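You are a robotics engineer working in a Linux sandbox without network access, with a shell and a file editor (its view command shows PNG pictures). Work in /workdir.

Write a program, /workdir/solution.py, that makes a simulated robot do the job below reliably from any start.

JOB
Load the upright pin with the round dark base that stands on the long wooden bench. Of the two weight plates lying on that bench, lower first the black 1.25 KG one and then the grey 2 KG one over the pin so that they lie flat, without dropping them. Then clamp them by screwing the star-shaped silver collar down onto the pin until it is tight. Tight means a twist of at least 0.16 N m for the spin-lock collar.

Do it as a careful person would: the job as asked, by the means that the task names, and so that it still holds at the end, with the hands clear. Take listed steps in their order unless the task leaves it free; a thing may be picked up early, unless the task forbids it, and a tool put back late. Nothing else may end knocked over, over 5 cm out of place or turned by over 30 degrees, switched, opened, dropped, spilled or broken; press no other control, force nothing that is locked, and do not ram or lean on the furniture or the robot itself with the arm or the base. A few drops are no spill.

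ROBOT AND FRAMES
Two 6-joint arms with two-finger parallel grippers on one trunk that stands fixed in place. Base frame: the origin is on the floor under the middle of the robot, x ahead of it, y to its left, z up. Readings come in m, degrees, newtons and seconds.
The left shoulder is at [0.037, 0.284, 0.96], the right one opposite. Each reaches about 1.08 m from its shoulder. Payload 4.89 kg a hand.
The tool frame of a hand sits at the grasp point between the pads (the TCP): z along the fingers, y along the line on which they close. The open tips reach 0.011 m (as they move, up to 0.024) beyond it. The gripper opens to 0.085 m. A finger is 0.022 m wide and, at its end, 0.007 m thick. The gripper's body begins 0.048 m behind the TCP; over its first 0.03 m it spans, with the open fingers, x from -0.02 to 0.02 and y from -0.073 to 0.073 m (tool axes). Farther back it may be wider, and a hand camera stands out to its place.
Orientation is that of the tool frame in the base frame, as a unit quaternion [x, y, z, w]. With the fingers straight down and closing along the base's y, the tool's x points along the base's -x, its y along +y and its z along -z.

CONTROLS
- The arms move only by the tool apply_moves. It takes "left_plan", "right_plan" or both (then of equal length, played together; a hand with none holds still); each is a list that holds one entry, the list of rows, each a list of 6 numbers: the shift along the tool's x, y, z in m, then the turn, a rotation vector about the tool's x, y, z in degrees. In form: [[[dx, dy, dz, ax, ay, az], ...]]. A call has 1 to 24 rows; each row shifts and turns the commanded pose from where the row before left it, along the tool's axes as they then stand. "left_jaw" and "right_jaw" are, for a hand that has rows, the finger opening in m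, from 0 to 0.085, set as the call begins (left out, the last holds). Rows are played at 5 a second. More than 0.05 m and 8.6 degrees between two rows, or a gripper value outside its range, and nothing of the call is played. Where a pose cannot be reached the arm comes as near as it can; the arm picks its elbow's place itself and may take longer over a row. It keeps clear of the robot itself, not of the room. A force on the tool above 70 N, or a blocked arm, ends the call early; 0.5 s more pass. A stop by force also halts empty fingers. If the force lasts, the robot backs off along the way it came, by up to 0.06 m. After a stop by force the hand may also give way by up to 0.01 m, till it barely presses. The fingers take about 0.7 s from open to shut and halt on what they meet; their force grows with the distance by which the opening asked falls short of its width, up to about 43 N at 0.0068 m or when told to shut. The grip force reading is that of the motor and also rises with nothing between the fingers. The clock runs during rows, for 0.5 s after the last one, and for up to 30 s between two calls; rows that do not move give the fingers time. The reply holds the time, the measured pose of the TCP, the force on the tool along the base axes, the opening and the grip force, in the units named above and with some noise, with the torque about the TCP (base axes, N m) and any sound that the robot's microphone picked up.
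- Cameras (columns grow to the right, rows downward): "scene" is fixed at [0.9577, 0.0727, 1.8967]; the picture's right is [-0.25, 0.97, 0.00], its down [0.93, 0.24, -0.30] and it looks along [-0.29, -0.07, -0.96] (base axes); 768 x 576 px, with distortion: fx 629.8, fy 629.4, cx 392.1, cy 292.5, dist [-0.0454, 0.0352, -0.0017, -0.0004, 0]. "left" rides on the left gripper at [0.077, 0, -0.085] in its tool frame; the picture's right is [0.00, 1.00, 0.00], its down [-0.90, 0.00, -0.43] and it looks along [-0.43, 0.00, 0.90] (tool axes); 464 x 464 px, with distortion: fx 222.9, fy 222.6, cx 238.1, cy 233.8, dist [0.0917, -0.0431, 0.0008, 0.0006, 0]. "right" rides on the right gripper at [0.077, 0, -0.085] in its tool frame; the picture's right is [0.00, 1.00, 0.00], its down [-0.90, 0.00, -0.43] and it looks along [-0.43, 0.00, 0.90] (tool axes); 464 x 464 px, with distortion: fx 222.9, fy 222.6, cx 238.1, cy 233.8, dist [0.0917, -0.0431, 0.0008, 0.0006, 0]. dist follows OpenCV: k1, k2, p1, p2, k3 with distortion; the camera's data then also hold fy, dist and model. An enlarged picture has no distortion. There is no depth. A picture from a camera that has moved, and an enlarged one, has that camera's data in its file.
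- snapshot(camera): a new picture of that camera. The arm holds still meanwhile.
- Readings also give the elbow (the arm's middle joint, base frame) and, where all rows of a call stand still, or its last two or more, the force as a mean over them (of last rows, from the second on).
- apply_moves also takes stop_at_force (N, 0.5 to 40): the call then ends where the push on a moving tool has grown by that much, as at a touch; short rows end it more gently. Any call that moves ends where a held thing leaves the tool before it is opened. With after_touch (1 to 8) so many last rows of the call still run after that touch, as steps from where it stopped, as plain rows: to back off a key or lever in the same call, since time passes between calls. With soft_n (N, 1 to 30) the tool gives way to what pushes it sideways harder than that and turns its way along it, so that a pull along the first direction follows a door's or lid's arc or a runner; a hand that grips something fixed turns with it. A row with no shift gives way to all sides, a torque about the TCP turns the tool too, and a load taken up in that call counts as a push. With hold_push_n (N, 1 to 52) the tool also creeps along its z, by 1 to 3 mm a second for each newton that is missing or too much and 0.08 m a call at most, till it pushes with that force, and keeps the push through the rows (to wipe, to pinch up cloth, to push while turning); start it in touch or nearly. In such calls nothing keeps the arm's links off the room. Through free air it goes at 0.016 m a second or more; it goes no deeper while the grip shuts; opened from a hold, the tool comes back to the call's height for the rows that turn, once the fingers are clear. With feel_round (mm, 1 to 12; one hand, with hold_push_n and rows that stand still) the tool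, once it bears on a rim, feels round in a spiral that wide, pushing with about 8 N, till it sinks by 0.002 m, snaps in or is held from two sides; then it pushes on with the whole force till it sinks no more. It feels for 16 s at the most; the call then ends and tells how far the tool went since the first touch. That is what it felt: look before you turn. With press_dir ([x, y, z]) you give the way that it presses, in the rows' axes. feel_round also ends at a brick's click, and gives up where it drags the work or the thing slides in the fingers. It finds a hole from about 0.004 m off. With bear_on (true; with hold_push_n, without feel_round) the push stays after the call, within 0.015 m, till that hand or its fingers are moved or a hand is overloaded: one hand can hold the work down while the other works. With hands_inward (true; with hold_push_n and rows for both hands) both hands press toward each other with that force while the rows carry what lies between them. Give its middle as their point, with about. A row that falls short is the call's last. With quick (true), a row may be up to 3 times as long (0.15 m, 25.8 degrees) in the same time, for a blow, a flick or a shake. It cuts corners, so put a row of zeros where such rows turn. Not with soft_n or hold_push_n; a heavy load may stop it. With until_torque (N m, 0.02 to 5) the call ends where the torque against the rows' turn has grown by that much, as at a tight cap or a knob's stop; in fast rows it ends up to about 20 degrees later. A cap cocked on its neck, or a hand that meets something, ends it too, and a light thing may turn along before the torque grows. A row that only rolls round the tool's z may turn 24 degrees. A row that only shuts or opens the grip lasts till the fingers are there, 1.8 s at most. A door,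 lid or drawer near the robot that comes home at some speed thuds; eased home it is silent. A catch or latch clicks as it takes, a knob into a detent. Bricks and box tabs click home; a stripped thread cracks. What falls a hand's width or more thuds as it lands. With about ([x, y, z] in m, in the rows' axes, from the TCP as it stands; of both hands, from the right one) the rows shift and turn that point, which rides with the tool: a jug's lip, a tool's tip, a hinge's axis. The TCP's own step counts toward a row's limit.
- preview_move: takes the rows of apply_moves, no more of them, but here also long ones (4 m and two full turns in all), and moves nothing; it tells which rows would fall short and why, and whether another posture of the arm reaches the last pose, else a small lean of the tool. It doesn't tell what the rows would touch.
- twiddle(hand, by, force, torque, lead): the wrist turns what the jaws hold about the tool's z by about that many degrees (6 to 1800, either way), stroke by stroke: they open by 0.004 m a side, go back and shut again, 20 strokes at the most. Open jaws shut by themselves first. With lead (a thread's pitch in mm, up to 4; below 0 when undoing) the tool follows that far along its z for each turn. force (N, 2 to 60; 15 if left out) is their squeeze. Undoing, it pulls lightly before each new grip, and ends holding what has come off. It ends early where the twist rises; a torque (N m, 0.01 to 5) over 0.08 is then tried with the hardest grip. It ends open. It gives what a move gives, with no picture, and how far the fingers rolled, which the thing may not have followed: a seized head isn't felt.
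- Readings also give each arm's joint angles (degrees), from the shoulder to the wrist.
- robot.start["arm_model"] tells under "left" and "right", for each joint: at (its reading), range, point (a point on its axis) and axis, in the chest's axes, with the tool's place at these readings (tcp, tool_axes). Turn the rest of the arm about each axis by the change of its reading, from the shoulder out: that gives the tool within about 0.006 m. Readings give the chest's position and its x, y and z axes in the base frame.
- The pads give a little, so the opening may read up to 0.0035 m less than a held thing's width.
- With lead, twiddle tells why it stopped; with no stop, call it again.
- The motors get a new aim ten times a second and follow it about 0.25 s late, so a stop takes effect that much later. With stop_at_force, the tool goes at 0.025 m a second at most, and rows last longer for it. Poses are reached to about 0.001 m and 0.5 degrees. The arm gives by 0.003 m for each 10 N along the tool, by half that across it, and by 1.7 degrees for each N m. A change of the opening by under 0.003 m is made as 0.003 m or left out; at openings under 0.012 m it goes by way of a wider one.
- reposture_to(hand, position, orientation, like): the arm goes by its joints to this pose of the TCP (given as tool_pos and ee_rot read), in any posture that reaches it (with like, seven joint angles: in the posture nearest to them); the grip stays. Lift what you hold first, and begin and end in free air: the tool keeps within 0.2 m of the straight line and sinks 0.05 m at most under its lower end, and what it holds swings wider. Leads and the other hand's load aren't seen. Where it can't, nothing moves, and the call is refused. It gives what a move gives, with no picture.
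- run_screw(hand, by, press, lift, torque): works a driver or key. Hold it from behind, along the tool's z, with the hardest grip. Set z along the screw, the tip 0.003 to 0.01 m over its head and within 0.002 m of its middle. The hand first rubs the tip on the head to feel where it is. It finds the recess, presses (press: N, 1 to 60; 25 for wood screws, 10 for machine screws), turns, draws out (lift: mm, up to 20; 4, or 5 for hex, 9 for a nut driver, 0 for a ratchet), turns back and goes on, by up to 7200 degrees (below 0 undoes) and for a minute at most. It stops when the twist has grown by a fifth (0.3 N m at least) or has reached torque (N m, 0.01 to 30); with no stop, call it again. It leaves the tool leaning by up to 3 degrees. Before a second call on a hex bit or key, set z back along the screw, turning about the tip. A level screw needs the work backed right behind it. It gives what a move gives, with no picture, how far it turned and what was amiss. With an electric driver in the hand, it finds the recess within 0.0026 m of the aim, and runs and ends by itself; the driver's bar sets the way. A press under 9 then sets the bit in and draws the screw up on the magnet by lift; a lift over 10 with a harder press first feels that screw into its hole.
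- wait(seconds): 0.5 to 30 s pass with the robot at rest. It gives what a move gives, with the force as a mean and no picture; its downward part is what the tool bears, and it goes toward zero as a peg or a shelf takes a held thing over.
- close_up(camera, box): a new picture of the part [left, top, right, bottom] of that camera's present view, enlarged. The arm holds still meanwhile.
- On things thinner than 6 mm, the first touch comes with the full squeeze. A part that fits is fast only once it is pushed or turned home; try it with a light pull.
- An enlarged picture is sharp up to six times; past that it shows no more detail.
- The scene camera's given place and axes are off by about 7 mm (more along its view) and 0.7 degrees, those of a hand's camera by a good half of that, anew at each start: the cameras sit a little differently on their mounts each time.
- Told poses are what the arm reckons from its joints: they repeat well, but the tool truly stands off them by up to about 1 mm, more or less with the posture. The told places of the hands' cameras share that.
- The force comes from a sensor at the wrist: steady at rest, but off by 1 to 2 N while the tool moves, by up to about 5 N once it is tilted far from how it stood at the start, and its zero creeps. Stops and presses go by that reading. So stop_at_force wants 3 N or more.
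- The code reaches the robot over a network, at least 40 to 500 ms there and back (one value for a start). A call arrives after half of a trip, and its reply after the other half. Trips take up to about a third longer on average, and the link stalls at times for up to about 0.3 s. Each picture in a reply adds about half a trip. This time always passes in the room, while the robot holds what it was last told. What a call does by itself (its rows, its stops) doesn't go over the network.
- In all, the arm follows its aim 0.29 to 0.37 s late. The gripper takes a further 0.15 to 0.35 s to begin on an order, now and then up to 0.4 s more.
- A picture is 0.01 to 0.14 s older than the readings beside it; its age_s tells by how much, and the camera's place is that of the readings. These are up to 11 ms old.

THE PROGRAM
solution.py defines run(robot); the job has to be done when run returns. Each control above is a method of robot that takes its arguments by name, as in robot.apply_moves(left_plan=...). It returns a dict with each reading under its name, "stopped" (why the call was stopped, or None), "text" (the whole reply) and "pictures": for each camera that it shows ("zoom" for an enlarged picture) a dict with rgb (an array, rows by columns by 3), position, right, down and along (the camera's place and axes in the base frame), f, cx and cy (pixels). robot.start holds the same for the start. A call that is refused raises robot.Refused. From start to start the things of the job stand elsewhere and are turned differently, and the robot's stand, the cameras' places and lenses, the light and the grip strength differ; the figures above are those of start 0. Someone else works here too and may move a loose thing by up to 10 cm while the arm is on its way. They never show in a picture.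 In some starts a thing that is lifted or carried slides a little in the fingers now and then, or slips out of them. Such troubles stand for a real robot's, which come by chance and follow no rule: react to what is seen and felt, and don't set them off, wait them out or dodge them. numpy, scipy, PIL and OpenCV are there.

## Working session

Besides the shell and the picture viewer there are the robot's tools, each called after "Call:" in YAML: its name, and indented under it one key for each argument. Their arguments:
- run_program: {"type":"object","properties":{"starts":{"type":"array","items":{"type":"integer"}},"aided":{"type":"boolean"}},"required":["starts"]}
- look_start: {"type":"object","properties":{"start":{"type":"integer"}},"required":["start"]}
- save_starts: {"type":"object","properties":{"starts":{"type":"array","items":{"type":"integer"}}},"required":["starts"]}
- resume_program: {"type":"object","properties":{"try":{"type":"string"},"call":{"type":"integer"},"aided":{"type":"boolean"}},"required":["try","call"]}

Start 0 reads:
time: 0.0
left_tool_pos: [0.522, 0.2045, 1.063]
left_ee_rot: [0.0, 1.0, 0.0, 0.0]
left_force: [0.0, 0.0, 0.0]
left_moment: [0.0, 0.0, 0.0]
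left_width: 0.0851
left_gripper_force: 0.1
left_joint angles: [9.8, 1.1, 0.0, 100.7, 101.8, 90.0, 9.8]
left_elbow: [0.0669, 0.412, 1.3852]
right_tool_pos: [0.5097, -0.2332, 1.1085]
right_ee_rot: [0.0, 1.0, 0.0, 0.0]
right_force: [0.0, 0.0, 0.0]
right_moment: [0.0, 0.0, 0.0]
right_width: 0.0851
right_gripper_force: 0.0
right_joint angles: [6.6, -3.0, 0.0, 98.0, 95.0, 90.0, 6.6]
right_elbow: [0.037, -0.416, 1.384]
chest position: [0.0, 0.0001, 0.9601]
chest axes: [[1.0, -0.0002, 0.0], [0.0002, 1.0, 0.0], [0.0, 0.0, 1.0]]
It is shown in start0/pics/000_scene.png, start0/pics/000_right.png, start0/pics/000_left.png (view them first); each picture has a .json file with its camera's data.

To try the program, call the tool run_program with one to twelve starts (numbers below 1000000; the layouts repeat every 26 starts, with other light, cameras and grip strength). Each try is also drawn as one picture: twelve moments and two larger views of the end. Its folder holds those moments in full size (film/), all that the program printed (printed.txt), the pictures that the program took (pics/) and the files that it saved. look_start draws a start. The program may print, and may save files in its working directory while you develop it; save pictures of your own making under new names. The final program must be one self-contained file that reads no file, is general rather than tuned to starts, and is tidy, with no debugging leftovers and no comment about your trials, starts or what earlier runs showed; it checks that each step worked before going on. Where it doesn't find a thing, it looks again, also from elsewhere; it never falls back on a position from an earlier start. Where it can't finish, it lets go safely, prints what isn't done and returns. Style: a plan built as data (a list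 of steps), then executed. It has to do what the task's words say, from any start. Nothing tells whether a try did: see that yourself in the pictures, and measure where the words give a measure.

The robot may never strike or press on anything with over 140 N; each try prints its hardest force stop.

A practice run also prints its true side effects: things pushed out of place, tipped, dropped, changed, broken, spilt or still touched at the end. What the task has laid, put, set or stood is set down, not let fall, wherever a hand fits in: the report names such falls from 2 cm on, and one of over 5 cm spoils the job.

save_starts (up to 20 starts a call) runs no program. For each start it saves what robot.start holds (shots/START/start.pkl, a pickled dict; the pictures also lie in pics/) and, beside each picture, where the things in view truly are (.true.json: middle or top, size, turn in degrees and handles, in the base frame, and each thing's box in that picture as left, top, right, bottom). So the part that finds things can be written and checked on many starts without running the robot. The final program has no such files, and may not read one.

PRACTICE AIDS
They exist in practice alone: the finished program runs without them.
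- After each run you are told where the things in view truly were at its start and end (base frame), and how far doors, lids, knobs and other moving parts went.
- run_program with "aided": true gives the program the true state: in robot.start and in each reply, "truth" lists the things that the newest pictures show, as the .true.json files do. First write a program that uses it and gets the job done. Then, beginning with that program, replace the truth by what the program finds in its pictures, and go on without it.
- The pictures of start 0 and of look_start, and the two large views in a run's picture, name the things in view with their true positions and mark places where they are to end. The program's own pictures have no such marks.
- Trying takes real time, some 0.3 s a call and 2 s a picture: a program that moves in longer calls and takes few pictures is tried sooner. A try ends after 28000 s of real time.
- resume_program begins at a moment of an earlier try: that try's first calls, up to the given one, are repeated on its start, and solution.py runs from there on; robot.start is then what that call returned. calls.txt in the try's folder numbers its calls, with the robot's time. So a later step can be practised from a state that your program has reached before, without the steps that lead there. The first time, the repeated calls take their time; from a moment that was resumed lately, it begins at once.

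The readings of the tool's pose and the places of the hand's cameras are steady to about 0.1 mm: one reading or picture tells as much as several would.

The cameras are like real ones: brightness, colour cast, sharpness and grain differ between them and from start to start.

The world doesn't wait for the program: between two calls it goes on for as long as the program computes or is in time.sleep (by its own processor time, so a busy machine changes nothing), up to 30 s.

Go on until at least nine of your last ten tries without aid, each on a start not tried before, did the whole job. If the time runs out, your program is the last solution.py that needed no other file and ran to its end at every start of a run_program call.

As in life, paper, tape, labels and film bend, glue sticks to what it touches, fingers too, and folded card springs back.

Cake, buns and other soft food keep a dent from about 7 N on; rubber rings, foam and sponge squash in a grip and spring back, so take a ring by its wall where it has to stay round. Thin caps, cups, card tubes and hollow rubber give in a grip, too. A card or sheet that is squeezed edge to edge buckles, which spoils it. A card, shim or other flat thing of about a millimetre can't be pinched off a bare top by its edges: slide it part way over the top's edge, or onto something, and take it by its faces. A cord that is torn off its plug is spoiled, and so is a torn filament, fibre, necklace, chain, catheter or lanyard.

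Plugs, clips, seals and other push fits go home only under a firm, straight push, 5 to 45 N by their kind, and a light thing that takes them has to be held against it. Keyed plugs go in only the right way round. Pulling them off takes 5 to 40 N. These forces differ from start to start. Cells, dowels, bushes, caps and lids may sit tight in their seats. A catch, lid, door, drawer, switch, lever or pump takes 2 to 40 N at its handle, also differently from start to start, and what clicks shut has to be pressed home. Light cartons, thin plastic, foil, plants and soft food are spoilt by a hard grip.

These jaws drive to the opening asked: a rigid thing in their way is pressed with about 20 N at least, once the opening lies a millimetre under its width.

```bash
cd /workdir; ls -laR . | head -50; cat start0/pics/*.json; nproc; free -g; python3 -V
```

```text
.:
total 16
drwxr-xr-x  4 agent agent 4096 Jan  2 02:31 .
drwxr-xr-x 22 root  root  4096 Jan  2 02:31 ..
drwxr-xr-x  2 agent agent 4096 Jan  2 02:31 pics
drwxr-xr-x  3 agent agent 4096 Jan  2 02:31 start0

./pics:
total 8
drwxr-xr-x 2 agent agent 4096 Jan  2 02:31 .
drwxr-xr-x 4 agent agent 4096 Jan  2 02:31 ..

./start0:
total 12
drwxr-xr-x 3 agent agent 4096 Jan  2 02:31 .
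drwxr-xr-x 4 agent agent 4096 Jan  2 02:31 ..
drwxr-xr-x 2 agent agent 4096 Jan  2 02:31 pics

./start0/pics:
total 1372
drwxr-xr-x 2 agent agent   4096 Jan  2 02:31 .
drwxr-xr-x 3 agent agent   4096 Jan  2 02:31 ..
-rw-r--r-- 1 agent agent    274 Jan  1  1970 000_left.json
-rw-r--r-- 1 agent agent 334122 Jan  1  1970 000_left.png
-rw-r--r-- 1 agent agent    274 Jan  1  1970 000_right.json
-rw-r--r-- 1 agent agent 347821 Jan  1  1970 000_right.png
-rw-r--r-- 1 agent agent    276 Jan  1  1970 000_scene.json
-rw-r--r-- 1 agent agent 699927 Jan  1  1970 000_scene.png
{"position": [0.4451, 0.204, 1.1489], "right": [-0.0003, 1.0, -0.0003], "down": [0.9025, 0.0004, 0.4306], "along": [0.4306, -0.0002, -0.9025], "f": 222.9, "cx": 238.1, "cy": 233.8, "fy": 222.6, "dist": [0.0917, -0.0431, 0.0008, 0.0006, 0], "model": "radial", "age_s": 0.122}{"position": [0.4336, -0.2332, 1.1934], "right": [0.0005, 1.0, 0.0003], "down": [0.9026, -0.0006, 0.4304], "along": [0.4304, 0.0002, -0.9026], "f": 222.9, "cx": 238.1, "cy": 233.8, "fy": 222.6, "dist": [0.0917, -0.0431, 0.0008, 0.0006, 0], "model": "radial", "age_s": 0.121}{"position": [0.9577, 0.0727, 1.8967], "right": [-0.2501, 0.9682, 0.0], "down": [0.925, 0.239, -0.2955], "along": [-0.2861, -0.0739, -0.9553], "f": 629.8, "cx": 392.1, "cy": 292.5, "fy": 629.4, "dist": [-0.0454, 0.0352, -0.0017, -0.0004, 0], "model": "radial", "age_s": 0.138}2
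               total        used        free      shared  buff/cache   available
Mem:               3           0           3           0           0           3
Swap:              0           0           0
Python 3.13.15
```

View /workdir/start0/pics/000_scene.png

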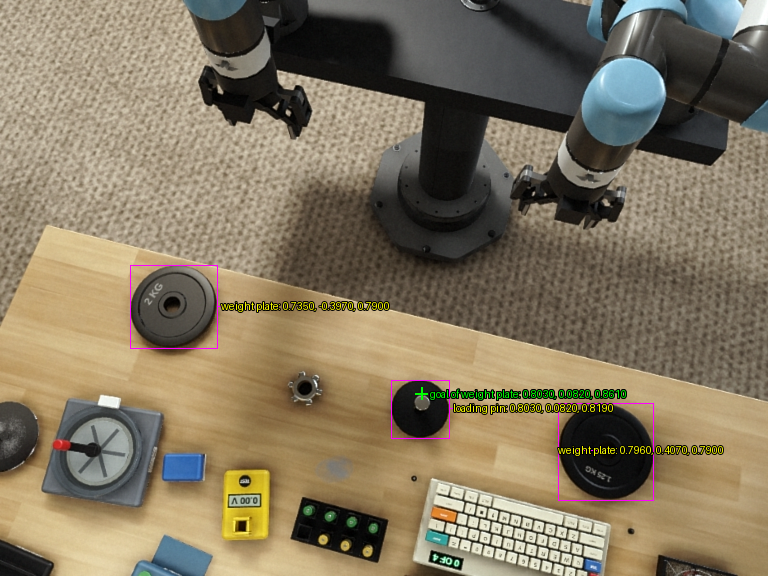

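View /workdir/start0/pics/000_right.png

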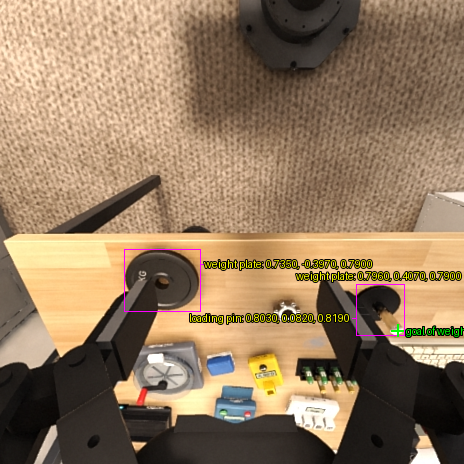

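View /workdir/start0/pics/000_left.png

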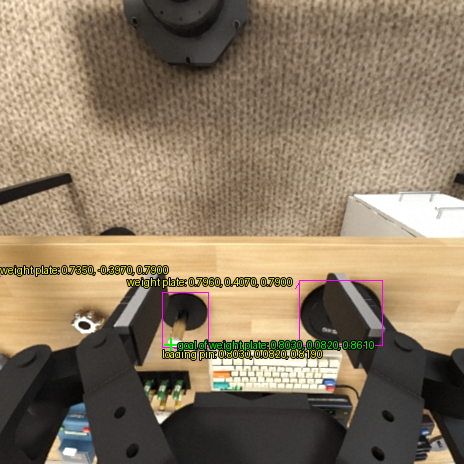

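Call:
save_starts:
  starts: [0,1,2,3,4,5,6,7,8,9,10,11,12]

```text
shots/0: start.pkl, pics/000_scene.true.json, pics/000_right.true.json, pics/000_left.true.json
shots/1: start.pkl, pics/000_scene.true.json, pics/000_right.true.json, pics/000_left.true.json
shots/2: start.pkl, pics/000_scene.true.json, pics/000_right.true.json, pics/000_left.true.json
shots/3: start.pkl, pics/000_scene.true.json, pics/000_right.true.json, pics/000_left.true.json
shots/4: start.pkl, pics/000_scene.true.json, pics/000_right.true.json, pics/000_left.true.json
shots/5: start.pkl, pics/000_scene.true.json, pics/000_right.true.json, pics/000_left.true.json
shots/6: start.pkl, pics/000_scene.true.json, pics/000_right.true.json, pics/000_left.true.json
shots/7: start.pkl, pics/000_scene.true.json, pics/000_right.true.json, pics/000_left.true.json
shots/8: start.pkl, pics/000_scene.true.json, pics/000_right.true.json, pics/000_left.true.json
shots/9: start.pkl, pics/000_scene.true.json, pics/000_right.true.json, pics/000_left.true.json
shots/10: start.pkl, pics/000_scene.true.json, pics/000_right.true.json, pics/000_left.true.json
shots/11: start.pkl, pics/000_scene.true.json, pics/000_right.true.json, pics/000_left.true.json
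shots/12: start.pkl, pics/000_scene.true.json, pics/000_right.true.json, pics/000_left.true.json
```

```bash
cd /workdir; ls -R shots/0; cat shots/0/pics/*.true.json; python3 -c "
import pickle
d=pickle.load(open('shots/0/start.pkl','rb'))
for k,v in d.items():
    if k=='pictures':
        for c,p in v.items(): print(c,{a:(b if a!='rgb' else b.shape) for a,b in p.items()})
    else: print(k,repr(v))
"; pip list 2>/dev/null
```

```text
shots/0:
pics
start.pkl

shots/0/pics:
000_left.json
000_left.png
000_left.true.json
000_right.json
000_right.png
000_right.true.json
000_scene.json
000_scene.png
000_scene.true.json
{"time_s": 0.0, "things": [{"name": "weight plate", "centre": [0.796, 0.407, 0.79], "size": [0.16, 0.16, 0.02], "yaw": -103.0, "tilt": 0, "foot_top_z": [0.78, 0.8], "box": [299, 280, 382, 345]}, {"name": "loading pin", "centre": [0.803, 0.082, 0.819], "size": [0.1, 0.1, 0.078], "yaw": -83.0, "tilt": 0, "foot_top_z": [0.78, 0.858], "box": [162, 292, 208, 347]}, {"name": "weight plate", "centre": [0.735, -0.397, 0.79], "size": [0.156, 0.156, 0.02], "yaw": 164.0, "tilt": 0, "foot_top_z": [0.78, 0.8], "box": [-22, 288, -18, 308]}]}{"time_s": 0.0, "things": [{"name": "weight plate", "centre": [0.796, 0.407, 0.79], "size": [0.16, 0.16, 0.02], "yaw": -103.0, "tilt": 0, "foot_top_z": [0.78, 0.8], "box": [484, 288, 499, 329]}, {"name": "loading pin", "centre": [0.803, 0.082, 0.819], "size": [0.1, 0.1, 0.078], "yaw": -83.0, "tilt": 0, "foot_top_z": [0.78, 0.858], "box": [356, 284, 404, 335]}, {"name": "weight plate", "centre": [0.735, -0.397, 0.79], "size": [0.156, 0.156, 0.02], "yaw": 164.0, "tilt": 0, "foot_top_z": [0.78, 0.8], "box": [124, 249, 200, 311]}]}{"time_s": 0.0, "things": [{"name": "weight plate", "centre": [0.796, 0.407, 0.79], "size": [0.16, 0.16, 0.02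], "yaw": -103.0, "tilt": 0, "foot_top_z": [0.78, 0.8], "box": [558, 403, 653, 500]}, {"name": "loading pin", "centre": [0.803, 0.082, 0.819], "size": [0.1, 0.1, 0.078], "yaw": -83.0, "tilt": 0, "foot_top_z": [0.78, 0.858], "box": [391, 380, 449, 438]}, {"name": "weight plate", "centre": [0.735, -0.397, 0.79], "size": [0.156, 0.156, 0.02], "yaw": 164.0, "tilt": 0, "foot_top_z": [0.78, 0.8], "box": [130, 265, 217, 348]}]}stopped None
text 'time: 0.0\nleft_tool_pos: [0.522, 0.2045, 1.063]\nleft_ee_rot: [0.0, 1.0, 0.0, 0.0]\nleft_force: [0.0, 0.0, 0.0]\nleft_moment: [0.0, 0.0, 0.0]\nleft_width: 0.0851\nleft_gripper_force: 0.1\nleft_joint angles: [9.8, 1.1, 0.0, 100.7, 101.8, 90.0, 9.8]\nleft_elbow: [0.0669, 0.412, 1.3852]\nright_tool_pos: [0.5097, -0.2332, 1.1085]\nright_ee_rot: [0.0, 1.0, 0.0, 0.0]\nright_force: [0.0, 0.0, 0.0]\nright_moment: [0.0, 0.0, 0.0]\nright_width: 0.0851\nright_gripper_force: 0.0\nright_joint angles: [6.6, -3.0, 0.0, 98.0, 95.0, 90.0, 6.6]\nright_elbow: [0.037, -0.416, 1.384]\nchest position: [0.0, 0.0001, 0.9601]\nchest axes: [[1.0, -0.0002, 0.0], [0.0002, 1.0, 0.0], [0.0, 0.0, 1.0]]'
time 0.0
left_tool_pos [0.522, 0.2045, 1.063]
left_ee_rot [0.0, 1.0, 0.0, 0.0]
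left_force [0.0, 0.0, 0.0]
left_moment [0.0, 0.0, 0.0]
left_width 0.0851
left_gripper_force 0.1
left_joint angles [9.8, 1.1, 0.0, 100.7, 101.8, 90.0, 9.8]
left_elbow [0.0669, 0.412, 1.3852]
right_tool_pos [0.5097, -0.2332, 1.1085]
right_ee_rot [0.0, 1.0, 0.0, 0.0]
right_force [0.0, 0.0, 0.0]
right_moment [0.0, 0.0, 0.0]
right_width 0.0851
right_gripper_force 0.0
right_joint angles [6.6, -3.0, 0.0, 98.0, 95.0, 90.0, 6.6]
right_elbow [0.037, -0.416, 1.384]
chest position [0.0, 0.0001, 0.9601]
chest axes [[1.0, -0.0002, 0.0], [0.0002, 1.0, 0.0], [0.0, 0.0, 1.0]]
scene {'position': array([0.9577, 0.0727, 1.8967]), 'right': array([-0.2501,  0.9682,  0.    ]), 'down': array([ 0.925 ,  0.239 , -0.2955]), 'along': array([-0.2861, -0.0739, -0.9553]), 'f': 629.8, 'cx': 392.1, 'cy': 292.5, 'fy': 629.4, 'dist': array([-0.0454,  0.0352, -0.0017, -0.0004,  0.    ]), 'model': 'radial', 'age_s': 0.138, 'rgb': (576, 768, 3)}
right {'position': array([ 0.4336, -0.2332,  1.1934]), 'right': array([5.e-04, 1.e+00, 3.e-04]), 'down': array([ 9.026e-01, -6.000e-04,  4.304e-01]), 'along': array([ 4.304e-01,  2.000e-04, -9.026e-01]), 'f': 222.9, 'cx': 238.1, 'cy': 233.8, 'fy': 222.6, 'dist': array([ 0.0917, -0.0431,  0.0008,  0.0006,  0.    ]), 'model': 'radial', 'age_s': 0.121, 'rgb': (464, 464, 3)}
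left {'position': array([0.4451, 0.204 , 1.1489]), 'right': array([-3.e-04,  1.e+00, -3.e-04]), 'down': array([9.025e-01, 4.000e-04, 4.306e-01]), 'along': array([ 4.306e-01, -2.000e-04, -9.025e-01]), 'f': 222.9, 'cx': 238.1, 'cy': 233.8, 'fy': 222.6, 'dist': array([ 0.0917, -0.0431,  0.0008,  0.0006,  0.    ]), 'model': 'radial', 'age_s': 0.122, 'rgb': (464, 464, 3)}
arm_model {'left': {'at': [9.78, 1.1, 0.0, 100.65, 101.77, 90.0, 9.78], 'range': [[-170.0, 170.0], [-95.0, 112.0], [0.0, 0.0], [2.0, 164.0], [-66.0, 273.0], [-170.0, 170.0], [-175.0, 175.0]], 'point': [[0.06, 0.42, 0.0], [0.0366, 0.284, 0.0], [0.0366, 0.284, 0.0], [0.0668, 0.4117, 0.4249], [0.445, 0.3465, 0.3451], [0.4235, 0.2214, 0.3451], [0.5221, 0.2044, 0.2451]], 'axis': [[0.0, 0.0, -1.0], [0.1699, 0.9855, 0.0], [0.0, 0.0, 0.0], [0.1699, 0.9855, 0.0], [-0.1699, -0.9855, 0.0], [0.9855, -0.1699, 0.0003], [-0.0003, 0.0001, 1.0]], 'slides': [False, False, False, False, False, False, False], 'tcp': [0.5221, 0.2044, 0.1031], 'tool_axes': [[-1.0, 0.0, -0.0003], [0.0, 1.0, -0.0001], [0.0003, -0.0001, -1.0]]}, 'right': {'at': [6.59, -3.04, 0.0, 98.0, 94.98, 89.96, 6.62], 'range': [[-170.0, 170.0], [-95.0, 112.0], [0.0, 0.0], [2.0, 164.0], [-66.0, 273.0], [-170.0, 170.0], [-175.0, 175.0]], 'point': [[0.06, -0.42, 0.0], [0.0442, -0.2829, 0.0], [0.0442, -0.2829, 0.0], [0.0368, -0.4156, 0.4244], [0.4248, -0.3708, 0.3905], [0.4102, -0.2447, 0.3905], [0.5096, -0.2331, 0.2906]], 'axis': [[0.0, 0.0, 1.0], [-0.1148, 0.9934, 0.0], [0.0, 0.0, 0.0], [-0.1148, 0.9934, 0.0], [0.1148, -0.9934, 0.0], [-0.9934, -0.1148, -0.0004], [0.0003, 0.0007, -1.0]], 'slides': [False, False, False, False, False, False, False], 'tcp': [0.5096, -0.233, 0.1485], 'tool_axes': [[-1.0, 0.0005, -0.0003], [0.0005, 1.0, 0.0007], [0.0003, 0.0007, -1.0]]}}
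```

Call:
save_starts:
  starts: [13,14,15,16,17,18,19,20,21,22,23,24,25]

```text
shots/13: start.pkl, pics/000_scene.true.json, pics/000_right.true.json, pics/000_left.true.json
shots/14: start.pkl, pics/000_scene.true.json, pics/000_right.true.json, pics/000_left.true.json
shots/15: start.pkl, pics/000_scene.true.json, pics/000_right.true.json, pics/000_left.true.json
shots/16: start.pkl, pics/000_scene.true.json, pics/000_right.true.json, pics/000_left.true.json
shots/17: start.pkl, pics/000_scene.true.json, pics/000_right.true.json, pics/000_left.true.json
shots/18: start.pkl, pics/000_scene.true.json, pics/000_right.true.json, pics/000_left.true.json
shots/19: start.pkl, pics/000_scene.true.json, pics/000_right.true.json, pics/000_left.true.json
shots/20: start.pkl, pics/000_scene.true.json, pics/000_right.true.json, pics/000_left.true.json
shots/21: start.pkl, pics/000_scene.true.json, pics/000_right.true.json, pics/000_left.true.json
shots/22: start.pkl, pics/000_scene.true.json, pics/000_right.true.json, pics/000_left.true.json
shots/23: start.pkl, pics/000_scene.true.json, pics/000_right.true.json, pics/000_left.true.json
shots/24: start.pkl, pics/000_scene.true.json, pics/000_right.true.json, pics/000_left.true.json
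shots/25: start.pkl, pics/000_scene.true.json, pics/000_right.true.json, pics/000_left.true.json
```

```bash
cd /workdir; python3 -c "
import pickle,json,numpy as np
from PIL import Image
ims=[]
for s in range(26):
    d=pickle.load(open(f'shots/{s}/start.pkl','rb'))
    t=json.load(open(f'shots/{s}/pics/000_scene.true.json'))
    print(s, d['left_tool_pos'],d['right_tool_pos'],d['chest position'], d['pictures']['scene']['position'])
    for th in t['things']: print('   ',th['name'],th['centre'],th['size'],th['yaw'],th['foot_top_z'])
    ims.append(d['pictures']['scene']['rgb'])
import os
os.makedirs('v',exist_ok=True)
for k in range(0,26,9):
    sub=ims[k:k+9]
    while len(sub)<9: sub.append(np.zeros_like(ims[0]))
    M=np.vstack([np.hstack(sub[i*3:i*3+3]) for i in range(3)])
    Image.fromarray(M).resize((1920,1440),Image.LANCZOS).save(f'v/m{k}.png')
"
```

```text
0 [0.522, 0.2045, 1.063] [0.5097, -0.2332, 1.1085] [0.0, 0.0001, 0.9601] [0.9577 0.0727 1.8967]
    weight plate [0.796, 0.407, 0.79] [0.16, 0.16, 0.02] -103.0 [0.78, 0.8]
    loading pin [0.803, 0.082, 0.819] [0.1, 0.1, 0.078] -83.0 [0.78, 0.858]
    weight plate [0.735, -0.397, 0.79] [0.156, 0.156, 0.02] 164.0 [0.78, 0.8]
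1 [0.5069, 0.2388, 1.1072] [0.5141, -0.2234, 1.0979] [0.0, 0.0, 0.9599] [ 0.9169 -0.1534  1.9931]
    weight plate [0.793, 0.417, 0.79] [0.16, 0.16, 0.02] -86.0 [0.78, 0.8]
    loading pin [0.805, 0.011, 0.819] [0.1, 0.1, 0.078] -145.0 [0.78, 0.858]
    weight plate [0.832, -0.504, 0.79] [0.156, 0.156, 0.02] -133.0 [0.78, 0.8]
2 [0.5454, 0.2327, 1.0479] [0.6013, -0.2402, 1.0948] [-0.0001, 0.0, 0.96] [9.1670e-01 3.0000e-04 1.8721e+00]
    weight plate [0.793, 0.334, 0.79] [0.16, 0.16, 0.02] -81.0 [0.78, 0.8]
    loading pin [0.754, 0.101, 0.819] [0.1, 0.1, 0.078] 6.0 [0.78, 0.858]
    weight plate [0.772, -0.349, 0.79] [0.156, 0.156, 0.02] -148.0 [0.78, 0.8]
    spin-lock collar [0.82, -0.07, 0.791] [0.062, 0.06, 0.022] -90.0 [0.78, 0.802]
3 [0.5194, 0.2999, 1.0892] [0.6455, -0.2511, 1.0961] [-0.0, 0.0, 0.96] [ 0.8288 -0.2992  1.8783]
    weight plate [0.78, 0.44, 0.79] [0.16, 0.16, 0.02] 22.0 [0.78, 0.8]
    loading pin [0.738, 0.12, 0.819] [0.1, 0.1, 0.078] 90.0 [0.78, 0.858]
    weight plate [0.861, -0.333, 0.79] [0.156, 0.156, 0.02] -7.0 [0.78, 0.8]
    spin-lock collar [0.87, -0.07, 0.791] [0.062, 0.06, 0.022] -90.0 [0.78, 0.802]
4 [0.6517, 0.2682, 1.0436] [0.5747, -0.2112, 1.0913] [-0.0001, 0.0, 0.9601] [ 0.8039 -0.0031  1.8321]
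    weight plate [0.764, 0.219, 0.79] [0.16, 0.16, 0.02] 19.0 [0.78, 0.8]
    loading pin [0.912, 0.038, 0.819] [0.1, 0.1, 0.078] 18.0 [0.78, 0.858]
    weight plate [0.804, -0.334, 0.79] [0.156, 0.156, 0.02] 157.0 [0.78, 0.8]Traceback (most recent call last):
  File "<string>", line 9, in <module>
    for th in t['things']: print('   ',th['name'],th['centre'],th['size'],th['yaw'],th['foot_top_z'])
                                                               ~~^^^^^^^^
KeyError: 'size'
```

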